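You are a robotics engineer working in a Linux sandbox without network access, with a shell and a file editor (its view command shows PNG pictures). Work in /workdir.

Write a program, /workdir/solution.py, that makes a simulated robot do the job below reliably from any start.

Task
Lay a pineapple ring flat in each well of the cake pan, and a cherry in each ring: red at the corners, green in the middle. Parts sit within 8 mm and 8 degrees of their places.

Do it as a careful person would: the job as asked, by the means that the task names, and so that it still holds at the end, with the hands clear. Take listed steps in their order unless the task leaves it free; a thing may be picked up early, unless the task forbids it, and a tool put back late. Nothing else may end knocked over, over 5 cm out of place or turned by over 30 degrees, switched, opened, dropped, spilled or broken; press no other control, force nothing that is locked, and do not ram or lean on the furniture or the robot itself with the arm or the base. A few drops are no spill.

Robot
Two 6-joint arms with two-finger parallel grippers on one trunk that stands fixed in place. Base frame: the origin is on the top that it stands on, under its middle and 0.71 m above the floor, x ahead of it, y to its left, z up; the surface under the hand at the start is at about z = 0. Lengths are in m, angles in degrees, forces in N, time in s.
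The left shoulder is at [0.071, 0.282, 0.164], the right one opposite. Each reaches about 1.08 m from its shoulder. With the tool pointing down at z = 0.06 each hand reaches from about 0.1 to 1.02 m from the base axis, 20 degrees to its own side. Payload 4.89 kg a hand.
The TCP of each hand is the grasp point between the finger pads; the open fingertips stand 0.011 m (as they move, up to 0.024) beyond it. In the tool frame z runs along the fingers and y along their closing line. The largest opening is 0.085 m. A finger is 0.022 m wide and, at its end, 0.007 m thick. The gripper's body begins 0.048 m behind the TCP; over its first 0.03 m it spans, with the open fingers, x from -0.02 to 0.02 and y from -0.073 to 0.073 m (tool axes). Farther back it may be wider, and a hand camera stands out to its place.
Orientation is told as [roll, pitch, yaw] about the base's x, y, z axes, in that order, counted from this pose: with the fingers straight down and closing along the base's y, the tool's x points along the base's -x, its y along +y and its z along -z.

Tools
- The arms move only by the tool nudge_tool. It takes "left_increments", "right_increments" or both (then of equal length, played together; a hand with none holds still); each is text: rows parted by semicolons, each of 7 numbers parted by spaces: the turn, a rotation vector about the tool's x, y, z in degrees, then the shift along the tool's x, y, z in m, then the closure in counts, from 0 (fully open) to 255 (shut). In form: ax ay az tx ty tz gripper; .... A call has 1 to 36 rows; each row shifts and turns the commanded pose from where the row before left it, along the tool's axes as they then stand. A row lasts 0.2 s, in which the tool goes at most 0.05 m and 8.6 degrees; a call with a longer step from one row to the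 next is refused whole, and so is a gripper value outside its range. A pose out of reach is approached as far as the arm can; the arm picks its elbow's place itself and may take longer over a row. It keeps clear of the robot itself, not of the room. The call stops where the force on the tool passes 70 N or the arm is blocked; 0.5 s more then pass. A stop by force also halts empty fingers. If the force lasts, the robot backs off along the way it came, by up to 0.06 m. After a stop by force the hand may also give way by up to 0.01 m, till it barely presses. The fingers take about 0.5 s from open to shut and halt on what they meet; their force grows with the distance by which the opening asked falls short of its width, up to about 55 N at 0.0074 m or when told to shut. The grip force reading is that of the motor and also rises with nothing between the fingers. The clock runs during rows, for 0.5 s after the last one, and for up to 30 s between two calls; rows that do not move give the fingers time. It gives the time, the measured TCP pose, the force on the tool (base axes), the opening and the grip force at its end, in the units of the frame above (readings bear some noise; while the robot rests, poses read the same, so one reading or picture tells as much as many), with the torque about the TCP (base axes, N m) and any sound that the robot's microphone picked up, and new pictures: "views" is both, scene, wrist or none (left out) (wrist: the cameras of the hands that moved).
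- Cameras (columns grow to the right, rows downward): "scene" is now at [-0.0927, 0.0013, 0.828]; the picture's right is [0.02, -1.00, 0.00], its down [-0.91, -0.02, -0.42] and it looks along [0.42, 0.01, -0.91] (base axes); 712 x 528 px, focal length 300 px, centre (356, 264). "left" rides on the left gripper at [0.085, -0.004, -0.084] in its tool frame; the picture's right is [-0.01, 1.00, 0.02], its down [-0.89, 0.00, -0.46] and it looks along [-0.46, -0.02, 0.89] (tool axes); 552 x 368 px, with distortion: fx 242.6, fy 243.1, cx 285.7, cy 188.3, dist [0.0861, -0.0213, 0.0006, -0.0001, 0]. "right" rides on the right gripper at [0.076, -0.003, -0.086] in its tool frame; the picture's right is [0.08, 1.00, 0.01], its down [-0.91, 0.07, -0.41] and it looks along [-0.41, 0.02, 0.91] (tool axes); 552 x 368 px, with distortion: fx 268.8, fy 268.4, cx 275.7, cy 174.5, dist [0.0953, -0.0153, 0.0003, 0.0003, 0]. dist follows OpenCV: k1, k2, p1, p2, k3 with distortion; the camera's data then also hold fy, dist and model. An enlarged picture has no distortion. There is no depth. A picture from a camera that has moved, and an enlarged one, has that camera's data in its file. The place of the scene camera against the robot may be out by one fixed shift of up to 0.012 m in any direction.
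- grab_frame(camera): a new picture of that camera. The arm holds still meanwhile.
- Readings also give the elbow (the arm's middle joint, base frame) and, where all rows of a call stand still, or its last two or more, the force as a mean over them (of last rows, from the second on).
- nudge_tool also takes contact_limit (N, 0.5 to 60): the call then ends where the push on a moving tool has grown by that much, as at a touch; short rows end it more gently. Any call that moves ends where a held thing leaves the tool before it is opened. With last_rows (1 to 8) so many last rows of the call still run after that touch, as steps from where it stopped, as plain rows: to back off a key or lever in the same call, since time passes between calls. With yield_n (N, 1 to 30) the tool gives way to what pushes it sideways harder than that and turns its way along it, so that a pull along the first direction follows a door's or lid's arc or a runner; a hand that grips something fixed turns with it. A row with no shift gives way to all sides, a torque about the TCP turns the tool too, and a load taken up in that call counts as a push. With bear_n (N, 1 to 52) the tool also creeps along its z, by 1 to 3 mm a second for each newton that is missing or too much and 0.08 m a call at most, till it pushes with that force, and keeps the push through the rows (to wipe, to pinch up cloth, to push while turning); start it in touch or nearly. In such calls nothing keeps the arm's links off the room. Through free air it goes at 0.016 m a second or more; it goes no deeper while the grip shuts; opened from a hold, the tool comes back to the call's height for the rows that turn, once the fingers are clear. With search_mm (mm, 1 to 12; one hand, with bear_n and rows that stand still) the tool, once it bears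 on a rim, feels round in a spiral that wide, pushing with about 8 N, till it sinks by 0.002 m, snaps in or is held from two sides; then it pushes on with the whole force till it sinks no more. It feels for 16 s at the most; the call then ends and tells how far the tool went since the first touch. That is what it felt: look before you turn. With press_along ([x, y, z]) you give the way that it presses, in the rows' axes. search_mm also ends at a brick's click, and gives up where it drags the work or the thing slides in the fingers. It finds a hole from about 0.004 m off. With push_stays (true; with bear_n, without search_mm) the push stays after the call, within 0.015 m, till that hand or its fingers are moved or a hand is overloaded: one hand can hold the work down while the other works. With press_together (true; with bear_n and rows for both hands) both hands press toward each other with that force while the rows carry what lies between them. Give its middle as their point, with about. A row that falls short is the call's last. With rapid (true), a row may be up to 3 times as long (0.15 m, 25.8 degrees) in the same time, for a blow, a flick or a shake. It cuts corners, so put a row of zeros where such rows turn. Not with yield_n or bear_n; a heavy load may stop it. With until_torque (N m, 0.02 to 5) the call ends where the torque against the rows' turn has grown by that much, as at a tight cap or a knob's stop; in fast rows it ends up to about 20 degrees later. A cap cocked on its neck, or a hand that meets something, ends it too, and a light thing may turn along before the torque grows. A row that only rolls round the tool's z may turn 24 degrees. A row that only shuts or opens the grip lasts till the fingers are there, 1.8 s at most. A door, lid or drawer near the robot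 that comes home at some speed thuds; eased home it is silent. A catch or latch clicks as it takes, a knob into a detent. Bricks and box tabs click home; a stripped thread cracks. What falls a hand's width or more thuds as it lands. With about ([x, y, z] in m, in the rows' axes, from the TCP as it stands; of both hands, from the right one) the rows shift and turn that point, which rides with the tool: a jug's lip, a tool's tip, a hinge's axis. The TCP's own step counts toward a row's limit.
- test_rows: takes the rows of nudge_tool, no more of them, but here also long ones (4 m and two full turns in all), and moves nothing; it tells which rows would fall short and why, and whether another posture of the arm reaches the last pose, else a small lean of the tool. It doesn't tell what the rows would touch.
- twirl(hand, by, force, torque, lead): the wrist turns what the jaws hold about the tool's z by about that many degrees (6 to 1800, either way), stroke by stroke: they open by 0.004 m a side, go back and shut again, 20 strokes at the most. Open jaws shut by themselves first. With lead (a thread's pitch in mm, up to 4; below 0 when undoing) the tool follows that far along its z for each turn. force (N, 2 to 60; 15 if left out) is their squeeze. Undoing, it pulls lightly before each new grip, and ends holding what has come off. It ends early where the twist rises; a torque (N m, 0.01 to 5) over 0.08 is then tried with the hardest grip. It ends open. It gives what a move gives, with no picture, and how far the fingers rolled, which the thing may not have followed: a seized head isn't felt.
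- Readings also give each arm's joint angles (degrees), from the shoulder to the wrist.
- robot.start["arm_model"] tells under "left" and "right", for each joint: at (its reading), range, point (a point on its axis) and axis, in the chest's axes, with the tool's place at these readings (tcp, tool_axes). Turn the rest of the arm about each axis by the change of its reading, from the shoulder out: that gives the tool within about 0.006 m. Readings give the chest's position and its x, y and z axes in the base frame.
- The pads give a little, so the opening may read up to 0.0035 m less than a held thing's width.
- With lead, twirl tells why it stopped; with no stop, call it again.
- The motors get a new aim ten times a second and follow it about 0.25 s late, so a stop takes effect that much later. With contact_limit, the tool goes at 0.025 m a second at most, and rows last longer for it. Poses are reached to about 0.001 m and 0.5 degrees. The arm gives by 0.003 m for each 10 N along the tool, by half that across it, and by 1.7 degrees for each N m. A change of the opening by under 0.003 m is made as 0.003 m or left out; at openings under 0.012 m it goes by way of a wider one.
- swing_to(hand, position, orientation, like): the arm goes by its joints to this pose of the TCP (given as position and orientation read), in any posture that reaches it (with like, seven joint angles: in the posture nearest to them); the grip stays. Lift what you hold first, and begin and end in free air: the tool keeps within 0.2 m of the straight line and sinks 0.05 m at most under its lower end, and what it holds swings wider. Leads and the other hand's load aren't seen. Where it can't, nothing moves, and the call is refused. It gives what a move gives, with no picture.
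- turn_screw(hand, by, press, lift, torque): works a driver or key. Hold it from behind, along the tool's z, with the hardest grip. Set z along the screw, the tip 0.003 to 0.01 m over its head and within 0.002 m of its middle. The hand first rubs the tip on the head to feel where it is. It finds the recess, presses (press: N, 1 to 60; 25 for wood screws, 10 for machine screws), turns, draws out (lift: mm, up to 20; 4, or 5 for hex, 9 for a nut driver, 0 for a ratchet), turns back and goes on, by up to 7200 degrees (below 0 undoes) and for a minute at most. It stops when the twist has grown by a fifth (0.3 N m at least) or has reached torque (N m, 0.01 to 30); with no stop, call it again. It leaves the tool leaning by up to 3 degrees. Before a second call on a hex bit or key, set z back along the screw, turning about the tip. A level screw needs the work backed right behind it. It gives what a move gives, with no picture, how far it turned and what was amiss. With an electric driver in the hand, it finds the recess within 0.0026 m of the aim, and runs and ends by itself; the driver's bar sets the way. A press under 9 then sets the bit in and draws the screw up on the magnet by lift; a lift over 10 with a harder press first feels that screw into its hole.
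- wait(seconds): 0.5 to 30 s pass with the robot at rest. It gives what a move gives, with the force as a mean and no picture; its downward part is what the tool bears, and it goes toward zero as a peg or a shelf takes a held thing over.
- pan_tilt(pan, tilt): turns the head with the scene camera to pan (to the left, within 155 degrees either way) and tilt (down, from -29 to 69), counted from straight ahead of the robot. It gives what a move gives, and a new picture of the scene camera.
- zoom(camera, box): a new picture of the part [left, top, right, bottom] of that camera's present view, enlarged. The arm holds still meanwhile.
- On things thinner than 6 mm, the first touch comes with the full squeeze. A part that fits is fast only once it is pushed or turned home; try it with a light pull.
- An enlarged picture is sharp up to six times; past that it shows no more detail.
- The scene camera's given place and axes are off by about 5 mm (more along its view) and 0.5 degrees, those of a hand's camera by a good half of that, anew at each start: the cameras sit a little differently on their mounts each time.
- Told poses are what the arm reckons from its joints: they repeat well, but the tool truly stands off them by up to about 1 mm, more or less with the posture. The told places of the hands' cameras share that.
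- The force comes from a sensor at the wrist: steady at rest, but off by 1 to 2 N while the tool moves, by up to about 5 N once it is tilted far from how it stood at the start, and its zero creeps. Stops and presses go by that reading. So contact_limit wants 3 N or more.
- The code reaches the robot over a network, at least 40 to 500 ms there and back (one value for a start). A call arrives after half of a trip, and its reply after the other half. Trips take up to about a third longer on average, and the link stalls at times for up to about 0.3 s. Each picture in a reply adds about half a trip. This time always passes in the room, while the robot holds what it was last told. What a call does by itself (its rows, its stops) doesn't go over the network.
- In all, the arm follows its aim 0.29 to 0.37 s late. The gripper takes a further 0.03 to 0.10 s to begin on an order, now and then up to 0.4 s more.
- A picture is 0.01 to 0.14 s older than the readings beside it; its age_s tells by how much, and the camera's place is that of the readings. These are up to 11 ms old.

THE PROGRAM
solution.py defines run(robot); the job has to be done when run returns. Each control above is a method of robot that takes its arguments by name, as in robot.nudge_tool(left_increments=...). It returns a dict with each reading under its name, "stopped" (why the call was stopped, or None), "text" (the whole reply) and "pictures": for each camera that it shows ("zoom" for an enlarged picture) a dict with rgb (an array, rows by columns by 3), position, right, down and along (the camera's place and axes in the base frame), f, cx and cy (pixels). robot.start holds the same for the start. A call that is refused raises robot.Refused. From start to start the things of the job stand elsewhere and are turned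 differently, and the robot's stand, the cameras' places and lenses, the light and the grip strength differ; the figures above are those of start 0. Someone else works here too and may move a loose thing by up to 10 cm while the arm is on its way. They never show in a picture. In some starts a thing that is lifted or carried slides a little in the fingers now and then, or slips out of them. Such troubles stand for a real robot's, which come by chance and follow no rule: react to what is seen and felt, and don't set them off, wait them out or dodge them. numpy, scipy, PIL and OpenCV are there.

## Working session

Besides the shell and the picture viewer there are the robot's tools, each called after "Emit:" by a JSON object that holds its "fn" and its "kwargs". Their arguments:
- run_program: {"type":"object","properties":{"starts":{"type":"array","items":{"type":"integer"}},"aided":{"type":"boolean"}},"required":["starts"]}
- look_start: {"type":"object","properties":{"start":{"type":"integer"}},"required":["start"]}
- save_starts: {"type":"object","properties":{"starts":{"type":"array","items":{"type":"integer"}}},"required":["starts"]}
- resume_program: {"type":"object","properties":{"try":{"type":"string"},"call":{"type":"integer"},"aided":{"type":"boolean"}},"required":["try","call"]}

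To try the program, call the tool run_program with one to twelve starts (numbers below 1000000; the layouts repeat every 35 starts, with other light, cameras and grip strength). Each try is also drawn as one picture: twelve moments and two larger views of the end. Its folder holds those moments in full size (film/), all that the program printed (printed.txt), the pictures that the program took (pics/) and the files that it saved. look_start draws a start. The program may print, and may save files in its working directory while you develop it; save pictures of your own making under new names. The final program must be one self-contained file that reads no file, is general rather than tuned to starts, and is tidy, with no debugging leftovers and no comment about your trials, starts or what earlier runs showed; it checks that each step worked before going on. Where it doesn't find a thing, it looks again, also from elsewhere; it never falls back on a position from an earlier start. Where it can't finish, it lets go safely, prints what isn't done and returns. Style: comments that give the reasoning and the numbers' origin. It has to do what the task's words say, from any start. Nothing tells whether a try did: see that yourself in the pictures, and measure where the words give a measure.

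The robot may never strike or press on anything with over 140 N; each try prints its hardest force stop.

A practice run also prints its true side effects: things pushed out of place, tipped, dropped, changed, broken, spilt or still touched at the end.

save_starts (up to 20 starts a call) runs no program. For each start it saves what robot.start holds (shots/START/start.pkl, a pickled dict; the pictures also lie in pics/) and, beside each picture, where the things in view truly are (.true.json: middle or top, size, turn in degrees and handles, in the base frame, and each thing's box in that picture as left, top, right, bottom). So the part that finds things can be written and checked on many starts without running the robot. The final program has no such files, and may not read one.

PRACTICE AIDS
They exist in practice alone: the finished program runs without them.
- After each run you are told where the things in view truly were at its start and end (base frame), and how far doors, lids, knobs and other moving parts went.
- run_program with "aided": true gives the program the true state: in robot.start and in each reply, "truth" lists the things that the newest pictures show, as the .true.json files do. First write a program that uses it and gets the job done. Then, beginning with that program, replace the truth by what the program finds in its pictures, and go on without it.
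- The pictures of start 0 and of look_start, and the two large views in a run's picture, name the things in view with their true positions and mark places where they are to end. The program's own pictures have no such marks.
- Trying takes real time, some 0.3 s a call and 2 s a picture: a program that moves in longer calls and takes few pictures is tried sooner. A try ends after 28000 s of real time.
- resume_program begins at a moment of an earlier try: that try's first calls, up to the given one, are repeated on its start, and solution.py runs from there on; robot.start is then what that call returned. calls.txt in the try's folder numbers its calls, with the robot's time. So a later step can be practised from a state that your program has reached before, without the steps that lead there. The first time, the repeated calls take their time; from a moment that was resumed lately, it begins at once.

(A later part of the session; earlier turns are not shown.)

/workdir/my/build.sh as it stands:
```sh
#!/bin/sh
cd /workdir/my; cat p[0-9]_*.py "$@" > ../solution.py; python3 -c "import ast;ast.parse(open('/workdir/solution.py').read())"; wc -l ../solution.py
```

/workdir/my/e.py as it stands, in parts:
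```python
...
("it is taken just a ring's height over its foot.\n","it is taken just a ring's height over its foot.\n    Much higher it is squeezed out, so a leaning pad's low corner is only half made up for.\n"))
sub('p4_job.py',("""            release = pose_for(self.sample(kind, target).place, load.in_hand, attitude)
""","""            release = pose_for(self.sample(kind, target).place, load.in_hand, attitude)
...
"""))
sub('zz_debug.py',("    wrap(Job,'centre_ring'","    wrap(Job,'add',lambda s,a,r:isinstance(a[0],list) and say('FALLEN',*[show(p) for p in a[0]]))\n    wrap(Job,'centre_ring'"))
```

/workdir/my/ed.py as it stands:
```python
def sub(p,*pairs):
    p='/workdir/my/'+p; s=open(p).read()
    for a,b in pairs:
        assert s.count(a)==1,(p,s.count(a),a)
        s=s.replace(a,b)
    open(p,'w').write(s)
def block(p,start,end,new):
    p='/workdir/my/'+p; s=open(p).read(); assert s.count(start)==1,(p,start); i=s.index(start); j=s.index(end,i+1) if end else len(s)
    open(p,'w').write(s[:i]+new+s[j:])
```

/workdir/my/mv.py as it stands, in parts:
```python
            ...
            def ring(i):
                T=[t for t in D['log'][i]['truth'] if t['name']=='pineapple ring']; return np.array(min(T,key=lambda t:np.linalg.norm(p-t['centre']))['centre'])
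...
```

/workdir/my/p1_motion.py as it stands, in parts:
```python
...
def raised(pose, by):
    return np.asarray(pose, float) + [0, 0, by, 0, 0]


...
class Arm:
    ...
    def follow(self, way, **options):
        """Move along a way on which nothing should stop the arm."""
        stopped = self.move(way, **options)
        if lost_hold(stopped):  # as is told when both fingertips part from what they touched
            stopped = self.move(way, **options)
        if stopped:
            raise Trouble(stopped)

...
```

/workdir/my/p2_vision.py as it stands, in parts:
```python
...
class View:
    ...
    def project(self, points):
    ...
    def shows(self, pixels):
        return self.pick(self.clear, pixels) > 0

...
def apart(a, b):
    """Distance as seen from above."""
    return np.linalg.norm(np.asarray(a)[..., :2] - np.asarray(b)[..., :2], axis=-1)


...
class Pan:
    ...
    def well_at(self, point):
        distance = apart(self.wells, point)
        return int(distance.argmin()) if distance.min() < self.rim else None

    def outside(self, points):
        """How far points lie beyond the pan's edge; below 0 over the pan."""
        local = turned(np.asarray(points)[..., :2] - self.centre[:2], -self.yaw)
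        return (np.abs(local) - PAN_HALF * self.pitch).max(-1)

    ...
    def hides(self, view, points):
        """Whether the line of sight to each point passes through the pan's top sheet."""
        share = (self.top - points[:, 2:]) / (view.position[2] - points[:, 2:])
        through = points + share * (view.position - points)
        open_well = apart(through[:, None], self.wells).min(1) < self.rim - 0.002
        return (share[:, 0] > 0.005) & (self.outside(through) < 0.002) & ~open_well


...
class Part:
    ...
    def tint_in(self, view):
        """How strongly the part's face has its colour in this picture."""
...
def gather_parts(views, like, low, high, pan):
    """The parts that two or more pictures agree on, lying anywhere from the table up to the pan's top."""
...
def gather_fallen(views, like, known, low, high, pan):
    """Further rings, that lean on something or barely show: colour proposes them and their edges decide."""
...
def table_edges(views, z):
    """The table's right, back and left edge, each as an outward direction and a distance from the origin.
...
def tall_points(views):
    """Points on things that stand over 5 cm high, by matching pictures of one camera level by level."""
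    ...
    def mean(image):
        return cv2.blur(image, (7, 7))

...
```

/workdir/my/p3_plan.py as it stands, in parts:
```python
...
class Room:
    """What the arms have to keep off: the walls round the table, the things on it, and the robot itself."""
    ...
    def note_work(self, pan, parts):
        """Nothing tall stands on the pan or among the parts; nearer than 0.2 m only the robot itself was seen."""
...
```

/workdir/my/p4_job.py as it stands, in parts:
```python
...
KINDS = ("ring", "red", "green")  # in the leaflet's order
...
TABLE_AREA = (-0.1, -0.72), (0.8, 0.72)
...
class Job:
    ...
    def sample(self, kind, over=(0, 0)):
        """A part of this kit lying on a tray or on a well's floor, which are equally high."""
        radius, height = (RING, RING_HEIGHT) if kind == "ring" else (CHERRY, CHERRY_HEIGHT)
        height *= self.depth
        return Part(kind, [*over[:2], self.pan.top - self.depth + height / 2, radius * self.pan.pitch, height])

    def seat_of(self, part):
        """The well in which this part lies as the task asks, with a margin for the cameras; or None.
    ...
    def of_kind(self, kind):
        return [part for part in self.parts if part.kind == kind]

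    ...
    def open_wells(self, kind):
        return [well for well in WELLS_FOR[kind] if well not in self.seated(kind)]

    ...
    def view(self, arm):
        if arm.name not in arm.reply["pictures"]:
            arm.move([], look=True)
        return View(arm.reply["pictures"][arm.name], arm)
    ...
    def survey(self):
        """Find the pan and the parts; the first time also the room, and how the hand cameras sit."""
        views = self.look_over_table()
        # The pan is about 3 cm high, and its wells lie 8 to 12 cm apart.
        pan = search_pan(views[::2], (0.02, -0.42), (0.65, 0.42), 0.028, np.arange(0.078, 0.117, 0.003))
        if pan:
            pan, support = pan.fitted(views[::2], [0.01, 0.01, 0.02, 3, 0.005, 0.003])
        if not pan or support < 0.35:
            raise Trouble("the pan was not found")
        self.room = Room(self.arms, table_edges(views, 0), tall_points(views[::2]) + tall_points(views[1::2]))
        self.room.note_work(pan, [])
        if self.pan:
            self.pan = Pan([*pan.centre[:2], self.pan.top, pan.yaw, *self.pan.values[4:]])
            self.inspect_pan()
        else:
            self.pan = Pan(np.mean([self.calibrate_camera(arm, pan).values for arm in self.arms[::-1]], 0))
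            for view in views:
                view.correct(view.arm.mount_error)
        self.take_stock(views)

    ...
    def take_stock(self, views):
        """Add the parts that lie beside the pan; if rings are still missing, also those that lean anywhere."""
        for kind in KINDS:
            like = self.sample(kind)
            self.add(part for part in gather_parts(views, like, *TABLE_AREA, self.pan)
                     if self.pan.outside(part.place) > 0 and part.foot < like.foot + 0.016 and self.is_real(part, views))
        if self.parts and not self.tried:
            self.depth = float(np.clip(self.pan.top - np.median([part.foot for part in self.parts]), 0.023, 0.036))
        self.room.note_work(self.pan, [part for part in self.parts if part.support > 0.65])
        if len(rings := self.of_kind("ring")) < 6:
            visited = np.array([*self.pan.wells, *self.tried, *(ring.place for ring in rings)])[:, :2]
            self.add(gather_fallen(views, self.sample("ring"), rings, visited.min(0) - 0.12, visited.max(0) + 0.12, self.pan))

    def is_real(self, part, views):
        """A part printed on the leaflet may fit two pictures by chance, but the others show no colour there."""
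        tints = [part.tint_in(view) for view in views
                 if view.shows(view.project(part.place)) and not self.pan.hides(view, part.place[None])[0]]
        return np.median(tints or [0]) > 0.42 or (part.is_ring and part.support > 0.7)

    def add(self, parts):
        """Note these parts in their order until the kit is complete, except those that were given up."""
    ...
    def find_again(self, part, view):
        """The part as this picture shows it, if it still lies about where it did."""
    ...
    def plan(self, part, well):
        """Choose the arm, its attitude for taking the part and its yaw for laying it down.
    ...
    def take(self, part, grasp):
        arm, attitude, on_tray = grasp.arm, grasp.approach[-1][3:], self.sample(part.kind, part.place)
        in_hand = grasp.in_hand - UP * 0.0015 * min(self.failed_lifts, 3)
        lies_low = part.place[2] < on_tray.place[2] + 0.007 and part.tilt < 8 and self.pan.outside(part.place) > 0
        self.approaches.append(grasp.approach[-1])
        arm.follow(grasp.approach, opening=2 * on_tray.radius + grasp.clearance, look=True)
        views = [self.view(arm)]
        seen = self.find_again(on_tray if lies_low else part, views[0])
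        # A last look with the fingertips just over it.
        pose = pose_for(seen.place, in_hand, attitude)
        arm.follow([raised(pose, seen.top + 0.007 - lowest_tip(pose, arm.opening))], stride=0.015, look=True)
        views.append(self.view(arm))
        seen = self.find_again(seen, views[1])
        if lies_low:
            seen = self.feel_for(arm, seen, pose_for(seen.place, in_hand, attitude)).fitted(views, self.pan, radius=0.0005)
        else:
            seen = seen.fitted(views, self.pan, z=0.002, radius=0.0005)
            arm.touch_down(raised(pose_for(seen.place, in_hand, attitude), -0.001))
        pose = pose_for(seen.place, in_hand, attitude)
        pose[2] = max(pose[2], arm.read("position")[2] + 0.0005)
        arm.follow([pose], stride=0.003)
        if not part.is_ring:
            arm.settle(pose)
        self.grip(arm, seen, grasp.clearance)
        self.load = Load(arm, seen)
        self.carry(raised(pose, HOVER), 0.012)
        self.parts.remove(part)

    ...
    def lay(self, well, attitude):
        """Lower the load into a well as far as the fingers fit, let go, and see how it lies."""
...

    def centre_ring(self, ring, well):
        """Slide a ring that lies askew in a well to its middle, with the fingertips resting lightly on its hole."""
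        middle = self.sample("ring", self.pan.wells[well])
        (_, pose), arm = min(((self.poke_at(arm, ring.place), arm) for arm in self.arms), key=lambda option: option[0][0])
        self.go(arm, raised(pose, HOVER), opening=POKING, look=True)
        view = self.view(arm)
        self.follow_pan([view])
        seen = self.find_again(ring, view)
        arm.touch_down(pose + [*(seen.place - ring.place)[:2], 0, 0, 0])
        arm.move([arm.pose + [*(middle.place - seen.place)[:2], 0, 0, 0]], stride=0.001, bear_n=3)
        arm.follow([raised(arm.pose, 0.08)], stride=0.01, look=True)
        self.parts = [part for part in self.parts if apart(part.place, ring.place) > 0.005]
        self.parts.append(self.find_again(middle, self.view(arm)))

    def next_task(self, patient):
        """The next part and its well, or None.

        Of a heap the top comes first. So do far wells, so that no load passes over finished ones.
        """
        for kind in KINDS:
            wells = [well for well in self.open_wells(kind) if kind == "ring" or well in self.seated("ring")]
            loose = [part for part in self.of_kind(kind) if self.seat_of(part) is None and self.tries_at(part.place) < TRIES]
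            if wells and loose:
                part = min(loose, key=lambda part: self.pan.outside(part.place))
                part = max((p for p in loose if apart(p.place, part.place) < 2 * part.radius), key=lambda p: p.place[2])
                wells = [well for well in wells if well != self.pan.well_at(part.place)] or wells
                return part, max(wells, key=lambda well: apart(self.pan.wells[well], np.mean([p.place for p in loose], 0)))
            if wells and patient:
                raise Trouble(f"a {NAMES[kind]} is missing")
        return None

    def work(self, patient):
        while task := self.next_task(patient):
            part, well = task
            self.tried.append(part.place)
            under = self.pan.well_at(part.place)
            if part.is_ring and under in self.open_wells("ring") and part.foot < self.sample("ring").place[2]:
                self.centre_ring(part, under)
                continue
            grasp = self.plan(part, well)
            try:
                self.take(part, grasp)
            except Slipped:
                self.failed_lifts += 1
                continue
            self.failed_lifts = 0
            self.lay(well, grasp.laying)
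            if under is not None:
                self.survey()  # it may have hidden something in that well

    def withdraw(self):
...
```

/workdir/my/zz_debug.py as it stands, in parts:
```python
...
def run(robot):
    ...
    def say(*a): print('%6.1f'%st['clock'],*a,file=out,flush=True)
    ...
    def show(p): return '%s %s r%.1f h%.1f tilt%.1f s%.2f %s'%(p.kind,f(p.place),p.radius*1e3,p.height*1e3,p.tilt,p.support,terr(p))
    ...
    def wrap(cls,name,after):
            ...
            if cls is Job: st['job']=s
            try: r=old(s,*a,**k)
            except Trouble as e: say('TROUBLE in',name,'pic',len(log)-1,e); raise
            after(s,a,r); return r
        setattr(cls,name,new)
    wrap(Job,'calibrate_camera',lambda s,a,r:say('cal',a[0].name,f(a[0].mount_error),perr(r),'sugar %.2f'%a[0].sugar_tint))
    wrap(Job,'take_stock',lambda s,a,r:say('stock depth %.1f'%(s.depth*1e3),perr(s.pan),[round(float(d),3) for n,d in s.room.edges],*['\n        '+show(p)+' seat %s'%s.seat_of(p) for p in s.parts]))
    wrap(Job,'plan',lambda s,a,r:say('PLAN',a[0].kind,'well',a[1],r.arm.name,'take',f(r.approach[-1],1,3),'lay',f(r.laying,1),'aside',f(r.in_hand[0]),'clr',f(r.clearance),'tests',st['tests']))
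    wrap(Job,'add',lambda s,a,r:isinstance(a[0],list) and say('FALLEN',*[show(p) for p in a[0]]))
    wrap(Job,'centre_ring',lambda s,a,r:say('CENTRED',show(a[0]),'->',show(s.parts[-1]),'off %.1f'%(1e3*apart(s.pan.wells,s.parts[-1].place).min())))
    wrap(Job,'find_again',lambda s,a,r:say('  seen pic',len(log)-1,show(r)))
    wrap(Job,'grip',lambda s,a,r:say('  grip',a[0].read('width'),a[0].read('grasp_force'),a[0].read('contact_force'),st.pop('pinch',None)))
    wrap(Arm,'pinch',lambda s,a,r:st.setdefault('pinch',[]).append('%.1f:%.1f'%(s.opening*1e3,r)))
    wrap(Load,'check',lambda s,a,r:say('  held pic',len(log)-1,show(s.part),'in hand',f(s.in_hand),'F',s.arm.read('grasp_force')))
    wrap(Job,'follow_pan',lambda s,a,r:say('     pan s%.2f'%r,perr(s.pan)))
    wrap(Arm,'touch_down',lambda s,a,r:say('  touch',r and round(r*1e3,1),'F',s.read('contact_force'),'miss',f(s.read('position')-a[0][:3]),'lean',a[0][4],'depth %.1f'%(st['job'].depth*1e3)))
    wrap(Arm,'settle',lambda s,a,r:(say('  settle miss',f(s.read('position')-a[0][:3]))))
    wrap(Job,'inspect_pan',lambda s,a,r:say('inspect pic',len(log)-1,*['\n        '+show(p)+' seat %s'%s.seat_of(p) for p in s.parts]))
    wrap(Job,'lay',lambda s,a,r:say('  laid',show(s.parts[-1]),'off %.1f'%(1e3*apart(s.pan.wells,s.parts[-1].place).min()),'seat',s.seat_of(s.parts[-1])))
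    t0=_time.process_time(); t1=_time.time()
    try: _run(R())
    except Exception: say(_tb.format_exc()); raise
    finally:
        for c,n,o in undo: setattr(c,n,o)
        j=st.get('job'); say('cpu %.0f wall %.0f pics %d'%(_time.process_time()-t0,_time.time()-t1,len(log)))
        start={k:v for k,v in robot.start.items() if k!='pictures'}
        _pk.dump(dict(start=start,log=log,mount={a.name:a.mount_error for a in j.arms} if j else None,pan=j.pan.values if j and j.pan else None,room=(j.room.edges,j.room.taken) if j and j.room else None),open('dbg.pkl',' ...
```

```bash
cd /workdir/my && python3 - <<'E'
from ed import *
sub('p4_job.py',
('''        self.room = Room(self.arms, table_edges(views, 0), tall_points(views[::2]) + tall_points(views[1::2]))
''','''        edges = self.room.edges if self.room else table_edges(views, 0)
        self.room = Room(self.arms, edges, tall_points(views[::2]) + tall_points(views[1::2]))
'''),
('''        """Add the parts that lie beside the pan; if rings are still missing, also those that lean anywhere."""
        for kind in KINDS:
            like = self.sample(kind)
            self.add(part for part in gather_parts(views, like, *TABLE_AREA, self.pan)
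                     if self.pan.outside(part.place) > 0 and part.foot < like.foot + 0.016 and self.is_real(part, views))
        if self.parts and not self.tried:
            self.depth = float(np.clip(self.pan.top - np.median([part.foot for part in self.parts]), 0.023, 0.036))
        self.room.note_work(self.pan, [part for part in self.parts if part.support > 0.65])
        if len(rings := self.of_kind("ring")) < 6:
            visited = np.array([*self.pan.wells, *self.tried, *(ring.place for ring in rings)])[:, :2]
            self.add(gather_fallen(views, self.sample("ring"), rings, visited.min(0) - 0.12, visited.max(0) + 0.12, self.pan))

    def is_real(self, part, views):
        """A part printed on the leaflet may fit two pictures by chance, but the others show no colour there."""
        tints = [part.tint_in(view) for view in views
                 if view.shows(view.project(part.place)) and not self.pan.hides(view, part.place[None])[0]]
        return np.median(tints or [0]) > 0.42 or (part.is_ring and part.support > 0.7)
''','''        """Add the parts that lie outside the wells: the clear ones, then rings that lean, then the doubtful ones."""
        found = [part for kind in KINDS for part in gather_parts(views, self.sample(kind), *TABLE_AREA, self.pan)
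                 if self.is_real(part, views)]
        self.add(part for part in found if part.support > 0.65)
        if self.parts and not self.tried:
            self.depth = float(np.clip(self.pan.top - np.median([part.foot for part in self.parts]), 0.023, 0.036))
        self.room.note_work(self.pan, self.parts)
        if len(rings := self.of_kind("ring")) < 6:
            visited = np.array([*self.pan.wells, *self.tried, *(ring.place for ring in rings)])[:, :2]
            area = visited.min(0) - 0.12, visited.max(0) + 0.12
            self.add(gather_fallen(views, self.sample("ring"), rings, *area, self.pan))
        self.add(found)

    def is_real(self, part, views):
        """A real part rests on something. One that is printed on the leaflet may fit two pictures by chance,
        but the others show no colour there.
        """
        ground = self.pan.top - self.depth * (self.pan.outside(part.place) > 0)
        tints = [part.tint_in(view) for view in views
                 if view.shows(view.project(part.place)) and not self.pan.hides(view, part.place[None])[0]]
        coloured = np.median(tints or [0]) > 0.42 or (part.is_ring and part.support > 0.7)
        return coloured and -0.012 < part.foot - ground < 0.016
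'''),
('''        """Slide a ring that lies askew in a well to its middle, with the fingertips resting lightly on its hole."""
        middle = self.sample("ring", self.pan.wells[well])
        (_, pose), arm''','''        """Slide a ring that lies askew in a well to its middle, with the fingertips resting lightly on its hole."""
        (_, pose), arm'''),
('''[*(middle.place - seen.place)[:2], 0, 0, 0]], stride=0.001, bear_n=3)
        arm.follow([raised(arm.pose, 0.08)], stride=0.01, look=True)
        self.parts = [part for part in self.parts if apart(part.place, ring.place) > 0.005]
        self.parts.append(self.find_again(middle, self.view(arm)))
''','''[*(self.pan.wells[well] - seen.place)[:2], 0, 0, 0]], stride=0.001, bear_n=3)
        arm.follow([raised(arm.pose, 0.08)], stride=0.01)
'''),
('''            if wells and loose:
                part = min(loose, key=lambda part: self.pan.outside(part.place))
                part = max((p for p in loose if apart(p.place, part.place) < 2 * part.radius), key=lambda p: p.place[2])
                wells = [well for well in wells if well != self.pan.well_at(part.place)] or wells
                return part, max(wells, key=lambda well: apart(self.pan.wells[well], np.mean([p.place for p in loose], 0)))
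            if wells and patient:
''','''            if wells and loose:
                part = min(loose, key=lambda part: self.pan.outside(part.place))
                heap = [other for other in loose if apart(other.place, part.place) < 2 * part.radius]
                part = max(heap, key=lambda other: other.place[2])
                strays = [other for other in self.parts if other is not part and self.seat_of(other) is None]
                if free := set(wells) - {self.pan.well_at(other.place) for other in strays}:
                    source = np.mean([other.place for other in loose], 0)
                    return part, max(free, key=lambda well: apart(self.pan.wells[well], source))
            elif wells and patient:
'''),
('''            if part.is_ring and under in self.open_wells("ring") and part.foot < self.sample("ring").place[2]:
                self.centre_ring(part, under)
                continue
            grasp = self.plan(part, well)
            try:
                self.take(part, grasp)
            except Slipped:
                self.failed_lifts += 1
                continue
            self.failed_lifts = 0
            self.lay(well, grasp.laying)
            if under is not None:
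                self.survey()  # it may have hidden something in that well
''','''            sunk = part.is_ring and under is not None and part.foot < self.pan.top - 0.008
            # Even a ring on top of another has to be in the middle before the fingers fit beside it.
            if sunk and (apart(part.place, self.pan.wells[under]) > 0.003 or part.tilt > 8):
                self.centre_ring(part, under)
            else:
                self.bring(part, well)
            if under is not None:
                self.survey()  # to see what lies in that well now
'''),
('''    def centre_ring(self''','''    def bring(self, part, well):
        grasp = self.plan(part, well)
        try:
            self.take(part, grasp)
        except Slipped:  # it still lies there, and is the next task again
            self.failed_lifts += 1
        else:
            self.failed_lifts = 0
            self.lay(well, grasp.laying)

    def centre_ring(self'''),
)
E
grep -n "def add" -A8 p4_job.py
```

```text
190:    def add(self, parts):
191-        """Note these parts in their order until the kit is complete, except those that were given up."""
192-        for part in parts:
193-            known = self.of_kind(part.kind)
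194-            new = all(np.linalg.norm(part.place - other.place) > 0.01 for other in known)
195-            if new and len(known) < len(WELLS_FOR[part.kind]) and self.tries_at(part.place) < TRIES:
196-                self.parts.append(part)
197-
198-    def inspect_pan(self):
```

```bash
cd /workdir/my && python3 - <<'E'
from ed import *
sub('p4_job.py',
('''        return coloured and -0.012 < part.foot - ground < 0.016
''','''        return coloured and -0.012 < part.foot - ground < 0.016
'''),
('''                 if self.is_real(part, views)]
''','''                 if self.pan.well_at(part.place) is None and self.is_real(part, views)]
'''),
('''                    source = np.mean([other.place for other in loose], 0)
                    return part, max(free, key=lambda well: apart(self.pan.wells[well], source))
''','''                    source, own = np.mean([other.place for other in loose], 0), self.pan.well_at(part.place)
                    return part, max(free, key=lambda well: (well != own, apart(self.pan.wells[well], source)))
'''),
)
sub('zz_debug.py',
("""say('CENTRED',show(a[0]),'->',show(s.parts[-1]),'off %.1f'%(1e3*apart(s.pan.wells,s.parts[-1].place).min()))""","""say('CENTRED',show(a[0]))"""),
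("""    wrap(Job,'add',lambda s,a,r:isinstance(a[0],list) and say('FALLEN',*[show(p) for p in a[0]]))
""","""    _gf=gather_fallen
    def gf(*a):
        r=_gf(*a); say('FALLEN',*[show(p) for p in r]); return r
    globals()['gather_fallen']=gf
"""),
("""        for c,n,o in undo: setattr(c,n,o)
""","""        for c,n,o in undo: setattr(c,n,o)
        globals()['gather_fallen']=_gf
"""))
E
./build.sh zz_debug.py
```

```text
1483 ../solution.py
```

Emit:
{"fn": "run_program", "kwargs": {"starts": [0,7,9,19,35,70,161,105,82,73], "aided": true}}

```text
start 0: the simulator could not run this start; take another

start 7: the simulator could not run this start; take another

start 9: the simulator could not run this start; take another

start 19: the simulator could not run this start; take another

start 35: the simulator could not run this start; take another

start 70: the simulator could not run this start; take another

start 161: the simulator could not run this start; take another

start 105: the simulator could not run this start; take another

start 82: the simulator could not run this start; take another

start 73: the simulator could not run this start; take another
```

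```bash
cd /workdir && python3 -c "import solution; print(solution.DROP)"; ls runs | tail -5; df -h /workdir /tmp | cat; du -sh runs
```

```text
None
025_start7
025_start70
025_start73
025_start82
025_start9
Filesystem      Size  Used Avail Use% Mounted on
/dev/vda        252G  5.4G   76G   7% /
/dev/vda        252G  5.4G   76G   7% /
3.9G	runs
```

```bash
cd /workdir/runs && ls -la 025_start7 025_start0 | head -30; tail -3 025_start*/printed.txt 2>/dev/null | head -30
```

```text
025_start0:
total 132
drwxr-xr-x   4 agent agent  4096 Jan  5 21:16 .
drwxr-xr-x 116 agent agent  4096 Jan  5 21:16 ..
drwxr-xr-x   2 agent agent 16384 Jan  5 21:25 .link
-rw-r--r--   1 agent agent 18215 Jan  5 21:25 dbg.txt
drwxr-xr-x   2 agent agent  4096 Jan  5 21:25 pics
-rw-r--r--   1 agent agent     0 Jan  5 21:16 printed.txt
-rw-r--r--   1 agent agent 80778 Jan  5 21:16 solution.py

025_start7:
total 128
drwxr-xr-x   4 agent agent  4096 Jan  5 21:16 .
drwxr-xr-x 116 agent agent  4096 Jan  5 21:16 ..
drwxr-xr-x   2 agent agent 12288 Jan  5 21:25 .link
-rw-r--r--   1 agent agent 17212 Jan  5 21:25 dbg.txt
drwxr-xr-x   2 agent agent  4096 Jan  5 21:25 pics
-rw-r--r--   1 agent agent     0 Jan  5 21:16 printed.txt
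-rw-r--r--   1 agent agent 80778 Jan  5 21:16 solution.py
```

```bash
cd /workdir/runs && for d in 025_*; do echo "$d laid $(grep -c ' laid ' $d/dbg.txt) | $(tail -1 $d/dbg.txt | cut -c1-80)"; grep -E "TROUBLE|FALLEN|CENTRED|Trace" $d/dbg.txt | cut -c1-160; done; ps aux --sort=-rss | head -5 | cut -c1-160; free -m
```

```text
025_start0 laid 9 |  545.8      pan s0.98 pan [280.5, 25.9, 31.8] yaw97.3 pitch97.0 err [-0.5, -1.1,
025_start105 laid 10 |  591.7   settle miss [-0.0, 0.3, -0.1]
 355.9 TROUBLE in check pic 54 a red cherry slipped out
025_start161 laid 10 |  615.9   touch None F [ 0.8 -0.1  1.7] miss [-0.1, -0.2, 0.8] lean 10.0 depth 31
025_start19 laid 7 |  568.1 TROUBLE in grip pic 69 the fingers found no red cherry
 391.6 TROUBLE in grip pic 52 the fingers found no red cherry
 568.1 TROUBLE in grip pic 69 the fingers found no red cherry
025_start35 laid 7 |  502.6   settle miss [0.2, 0.1, 0.3]
 417.1 TROUBLE in grip pic 58 the fingers found no red cherry
025_start7 laid 8 |  528.0   settle miss [-0.3, 0.3, -0.1]
025_start70 laid 10 |  577.7      pan s0.77 pan [281.7, 27.1, 32.3] yaw98.0 pitch97.2 err [0.7, 0.1, 0
025_start73 laid 8 |  553.4   held pic 65 red [276.3, -332.2, 49.2] r9.6 h16.4 tilt0.0 s0.00 err [-0.
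025_start82 laid 7 |  546.6   touch -3.9 F [-0.8 -0.4  1.1] miss [0.7, -0.8, 7.9] lean 10.0 depth 30.
 222.0 TROUBLE in follow_pan pic 31 the pan is not where it was
 222.0 TROUBLE in lay pic 31 the pan is not where it was
025_start9 laid 8 |  517.1   touch None F [ 0.9 -0.3  1. ] miss [-0.9, 0.5, 0.0] lean 0.0 depth 28.2
USER       PID %CPU %MEM    VSZ   RSS TTY      STAT START   TIME COMMAND
root         1  0.3  0.3  66200 13864 ?        S<Ll 11:51   2:10 /process_api --firecracker-init --addr 0.0.0.0:2024 --max-ws-buffer-size 32768 --block-local-co
agent      452  0.0  0.1   6132  5156 ?        Ss   11:51   0:00 bash /dev/fd/3
agent     8321  0.0  0.1   7112  4188 ?        R    21:25   0:00 ps aux --sort=-rss
               total        used        free      shared  buff/cache   available
Mem:            3983         392        3298          13         543        3591
Swap:              0           0           0
```

```bash
cd /workdir/runs; for d in 025_start19 025_start35 025_start105; do echo == $d; grep -B8 -A2 -E "TROUBLE in (grip|check)" $d/dbg.txt | grep -v "pan s" | cut -c1-260; done; echo; grep -h "  grip" 025_start19/dbg.txt | cut -c1-400
```

```text
== 025_start19
 337.9   seen pic 50 ring [281.0, -26.6, 3.9] r30.9 h13.0 tilt0.0 s1.00 err [2.0, 0.4, -0.1] ttilt 0
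 337.9   laid ring [281.0, -26.6, 3.9] r30.9 h13.0 tilt0.0 s1.00 err [2.0, 0.4, -0.1] ttilt 0 off 1.7 seat 2
 342.9 PLAN red well 4 right take [0.335, -0.371, 0.091, 30.0, 0.0] lay [30.0, 0.0] aside 0.0 clr 10.0 tests 32
 347.4   seen pic 51 red [331.3, -373.9, 15.8] r9.6 h19.2 tilt0.0 s1.00 err [-3.7, -0.9, 8.8] ttilt 0
 349.4   seen pic 52 red [330.4, -374.4, 15.8] r9.7 h19.2 tilt0.0 s1.00 err [-4.6, -1.4, 8.8] ttilt 0
 353.4   touch None F [1.4 0.3 0.2] miss [0.3, -0.6, 0.3] lean 0.0 depth 29.3
 359.5   settle miss [-0.4, 0.5, 0.0]
 391.6 TROUBLE in grip pic 52 the fingers found no red cherry
 444.9 inspect pic 61 
--
 519.3   touch 10.8 F [ 0.2 -0.5 -0.1] miss [0.3, 0.2, 1.0] lean 0.0 depth 29.5
 524.5   laid red [184.7, 7.2, 6.8] r10.8 h19.2 tilt0.0 s0.00 err [-1.3, 0.2, -1.2] ttilt 0 off 0.4 seat 4
 524.5 PLAN red well 0 right take [0.33, -0.427, 0.089, 60.0, 0.0] lay [60.0, 0.0] aside 0.0 clr 10.0 tests 43
 528.8   seen pic 68 red [327.4, -431.8, 14.6] r9.9 h19.0 tilt0.0 s1.00 err [-1.6, -1.8, 7.6] ttilt 0
 530.8   seen pic 69 red [327.4, -432.3, 14.6] r9.9 h19.0 tilt0.0 s0.97 err [-1.6, -2.3, 7.6] ttilt 0
 534.3   touch None F [0.  0.2 0.2] miss [1.0, 0.1, -0.3] lean 0.0 depth 29.5
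 535.8   settle miss [-0.1, 0.2, -0.2]
 568.1 TROUBLE in grip pic 69 the fingers found no red cherry
== 025_start35
 369.1   touch None F [0.3 0.1 3. ] miss [0.5, -0.5, 1.0] lean 0.0 depth 28.9
 374.3   laid red [318.1, 131.7, 12.4] r10.4 h18.8 tilt0.0 s0.00 err [0.1, 0.7, -0.6] ttilt 0 off 1.1 seat 4
 374.3 PLAN red well 5 right take [0.324, -0.249, 0.102, 45.0, 0.0] lay [45.0, 0.0] aside 0.0 clr 10.0 tests 35
 378.2   seen pic 57 red [319.1, -255.2, 27.0] r8.9 h19.2 tilt0.0 s0.94 err [-3.9, -4.2, 14.0] ttilt 0
 380.2   seen pic 58 red [317.6, -257.2, 27.0] r8.7 h19.2 tilt0.0 s0.97 err [-5.4, -6.2, 14.0] ttilt 0
 384.5   touch None F [0.8 0.2 0.8] miss [0.1, 0.4, -0.2] lean 0.0 depth 28.9
 386.0   settle miss [0.3, 0.3, -0.0]
 417.1 TROUBLE in grip pic 58 the fingers found no red cherry
 473.1 inspect pic 67 
== 025_start105
 318.2   laid ring [317.6, 130.7, 8.9] r29.5 h13.0 tilt0.0 s1.00 err [-0.4, 0.7, -1.1] ttilt 0 off 1.6 seat 4
 323.0 PLAN red well 4 right take [0.279, -0.245, 0.086, 45.0, 0.0] lay [45.0, 0.0] aside 0.0 clr 10.0 tests 32
 327.6   seen pic 52 red [280.5, -243.3, 11.9] r10.0 h19.0 tilt0.0 s1.00 err [0.5, 1.7, -1.1] ttilt 0
 329.7   seen pic 53 red [280.6, -243.4, 11.9] r10.2 h19.0 tilt0.0 s1.00 err [0.6, 1.6, -1.1] ttilt 0
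 334.1   STOP stopped in row 18 (right hand): the force on the tool changed by as much as was asked; the commanded pose now lies on the row's line, as far along as the tool got
 334.1   touch 3.3 F [1.  1.  0.4] miss [0.1, -0.1, 8.8] lean 0.0 depth 29.2
 338.1   settle miss [0.3, 0.3, 0.2]
 353.5   grip 0.018 1.1 [ 0.5  0.9 -0.2] ['20.4:0.0', '20.1:0.1', '19.7:0.1', '19.4:0.1', '19.1:0.0', '18.7:0.1', '18.4:1.0', '18.1:1.1']
 355.9 TROUBLE in check pic 54 a red cherry slipped out
 355.9 PLAN red well 4 right take [0.279, -0.245, 0.086, -60.0, 0.0] lay [-60.0, 0.0] aside 0.0 clr 10.0 tests 34
 361.1   seen pic 55 red [280.0, -245.1, 11.9] r10.1 h19.0 tilt0.0 s1.00 err [1.0, -1.1, -1.1] ttilt 0

 123.8   grip 0.0612 2.4 [ 0.2 -0.3  0. ] ['62.8:0.0', '62.2:0.1', '61.5:0.0', '60.8:0.5', '60.1:2.4']
 162.2   grip 0.0605 1.8 [0.3 0.  0. ] ['62.2:0.0', '61.5:0.0', '60.8:0.1', '60.1:0.5', '59.5:1.8']
 204.0   grip 0.0598 1.8 [-0.1 -0.1  0.3] ['62.5:0.1', '61.8:0.1', '61.2:0.1', '60.5:0.1', '59.8:0.0', '59.1:0.6', '58.5:1.8']
 241.6   grip 0.0608 1.6 [ 0.7 -0.3  0.5] ['62.2:0.1', '61.5:0.1', '60.8:0.4', '60.1:0.1', '59.5:1.6']
 279.4   grip 0.0612 1.6 [ 0.   0.1 -0.1] ['62.8:0.1', '62.2:0.1', '61.5:0.1', '60.8:0.9', '60.1:1.6']
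 321.3   grip 0.0601 2.2 [-0.2  0.2 -0.1] ['62.5:0.2', '61.8:0.1', '61.2:0.1', '60.5:0.0', '59.8:0.0', '59.1:1.2', '58.5:2.2']
 498.8   grip 0.0194 1.9 [-0.4 -0.1 -0.3] ['21.1:0.0', '20.7:0.1', '20.4:0.0', '20.1:0.1', '19.7:0.0', '19.4:0.1', '19.1:0.1', '18.7:0.0', '18.4:0.1', '18.1:0.0', '17.7:0.1', '17.4:0.1', '17.1:0.2', '16.7:0.1', '16.4:0.0', '16.1:0.1', '15.7:0.0', '21.1:0.1', '20.7:0.1', '20.4:0.1', '20.1:0.0', '19.7:0.6', '19.4:0.6', '19.1:0.8', '18.7:1.9']
```

```bash
cd /workdir/my && python3 - <<'E'
from ed import *
sub('p4_job.py',
('''        lies_low = part.place[2] < on_tray.place[2] + 0.007 and part.tilt < 8 and self.pan.outside(part.place) > 0
''','''        # From afar a cherry's height may be a centimetre out, so only a ring is believed to be propped up.
        propped = part.is_ring and (part.place[2] > on_tray.place[2] + 0.007 or part.tilt > 8)
        lies_low = self.pan.outside(part.place) > 0 and not propped
'''))
E
./build.sh zz_debug.py; cd ../runs; du -sh . ; ls | head -80 | tr '\n' ' '
```

```text
1485 ../solution.py
3.9G	.
002_start1 004_start0 006_start0 007_start0 008_start0 008_start19 008_start2 008_start25 008_start29 008_start3 008_start7 008_start9 009_start25 010_start25 011_start0 012_start0 013_start0 013_start19 014_start0 014_start2 014_start29 014_start3 014_start35 014_start7 014_start70 014_start9 015_start0 015_start35 015_start7 015_start70 015_start9 016_start0 016_start19 016_start2 016_start25 016_start3 016_start7 016_start70 016_start9 017_start25 017_start3 017_start7 017_start70 017_start9 018_start1 018_start10 018_start4 018_start5 018_start6 018_start8 019_start141 019_start144 019_start145 019_start146 019_start148 019_start150 019_start151 019_start152 019_start153 019_start154 019_start155 019_start156 020_start13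 020_start144 020_start148 020_start153 020_start154 020_start4 021_start13 021_start148 021_start150 021_start154 021_start4 021_start70 022_start144 022_start146 022_start153 022_start157 022_start158 022_start160 
```

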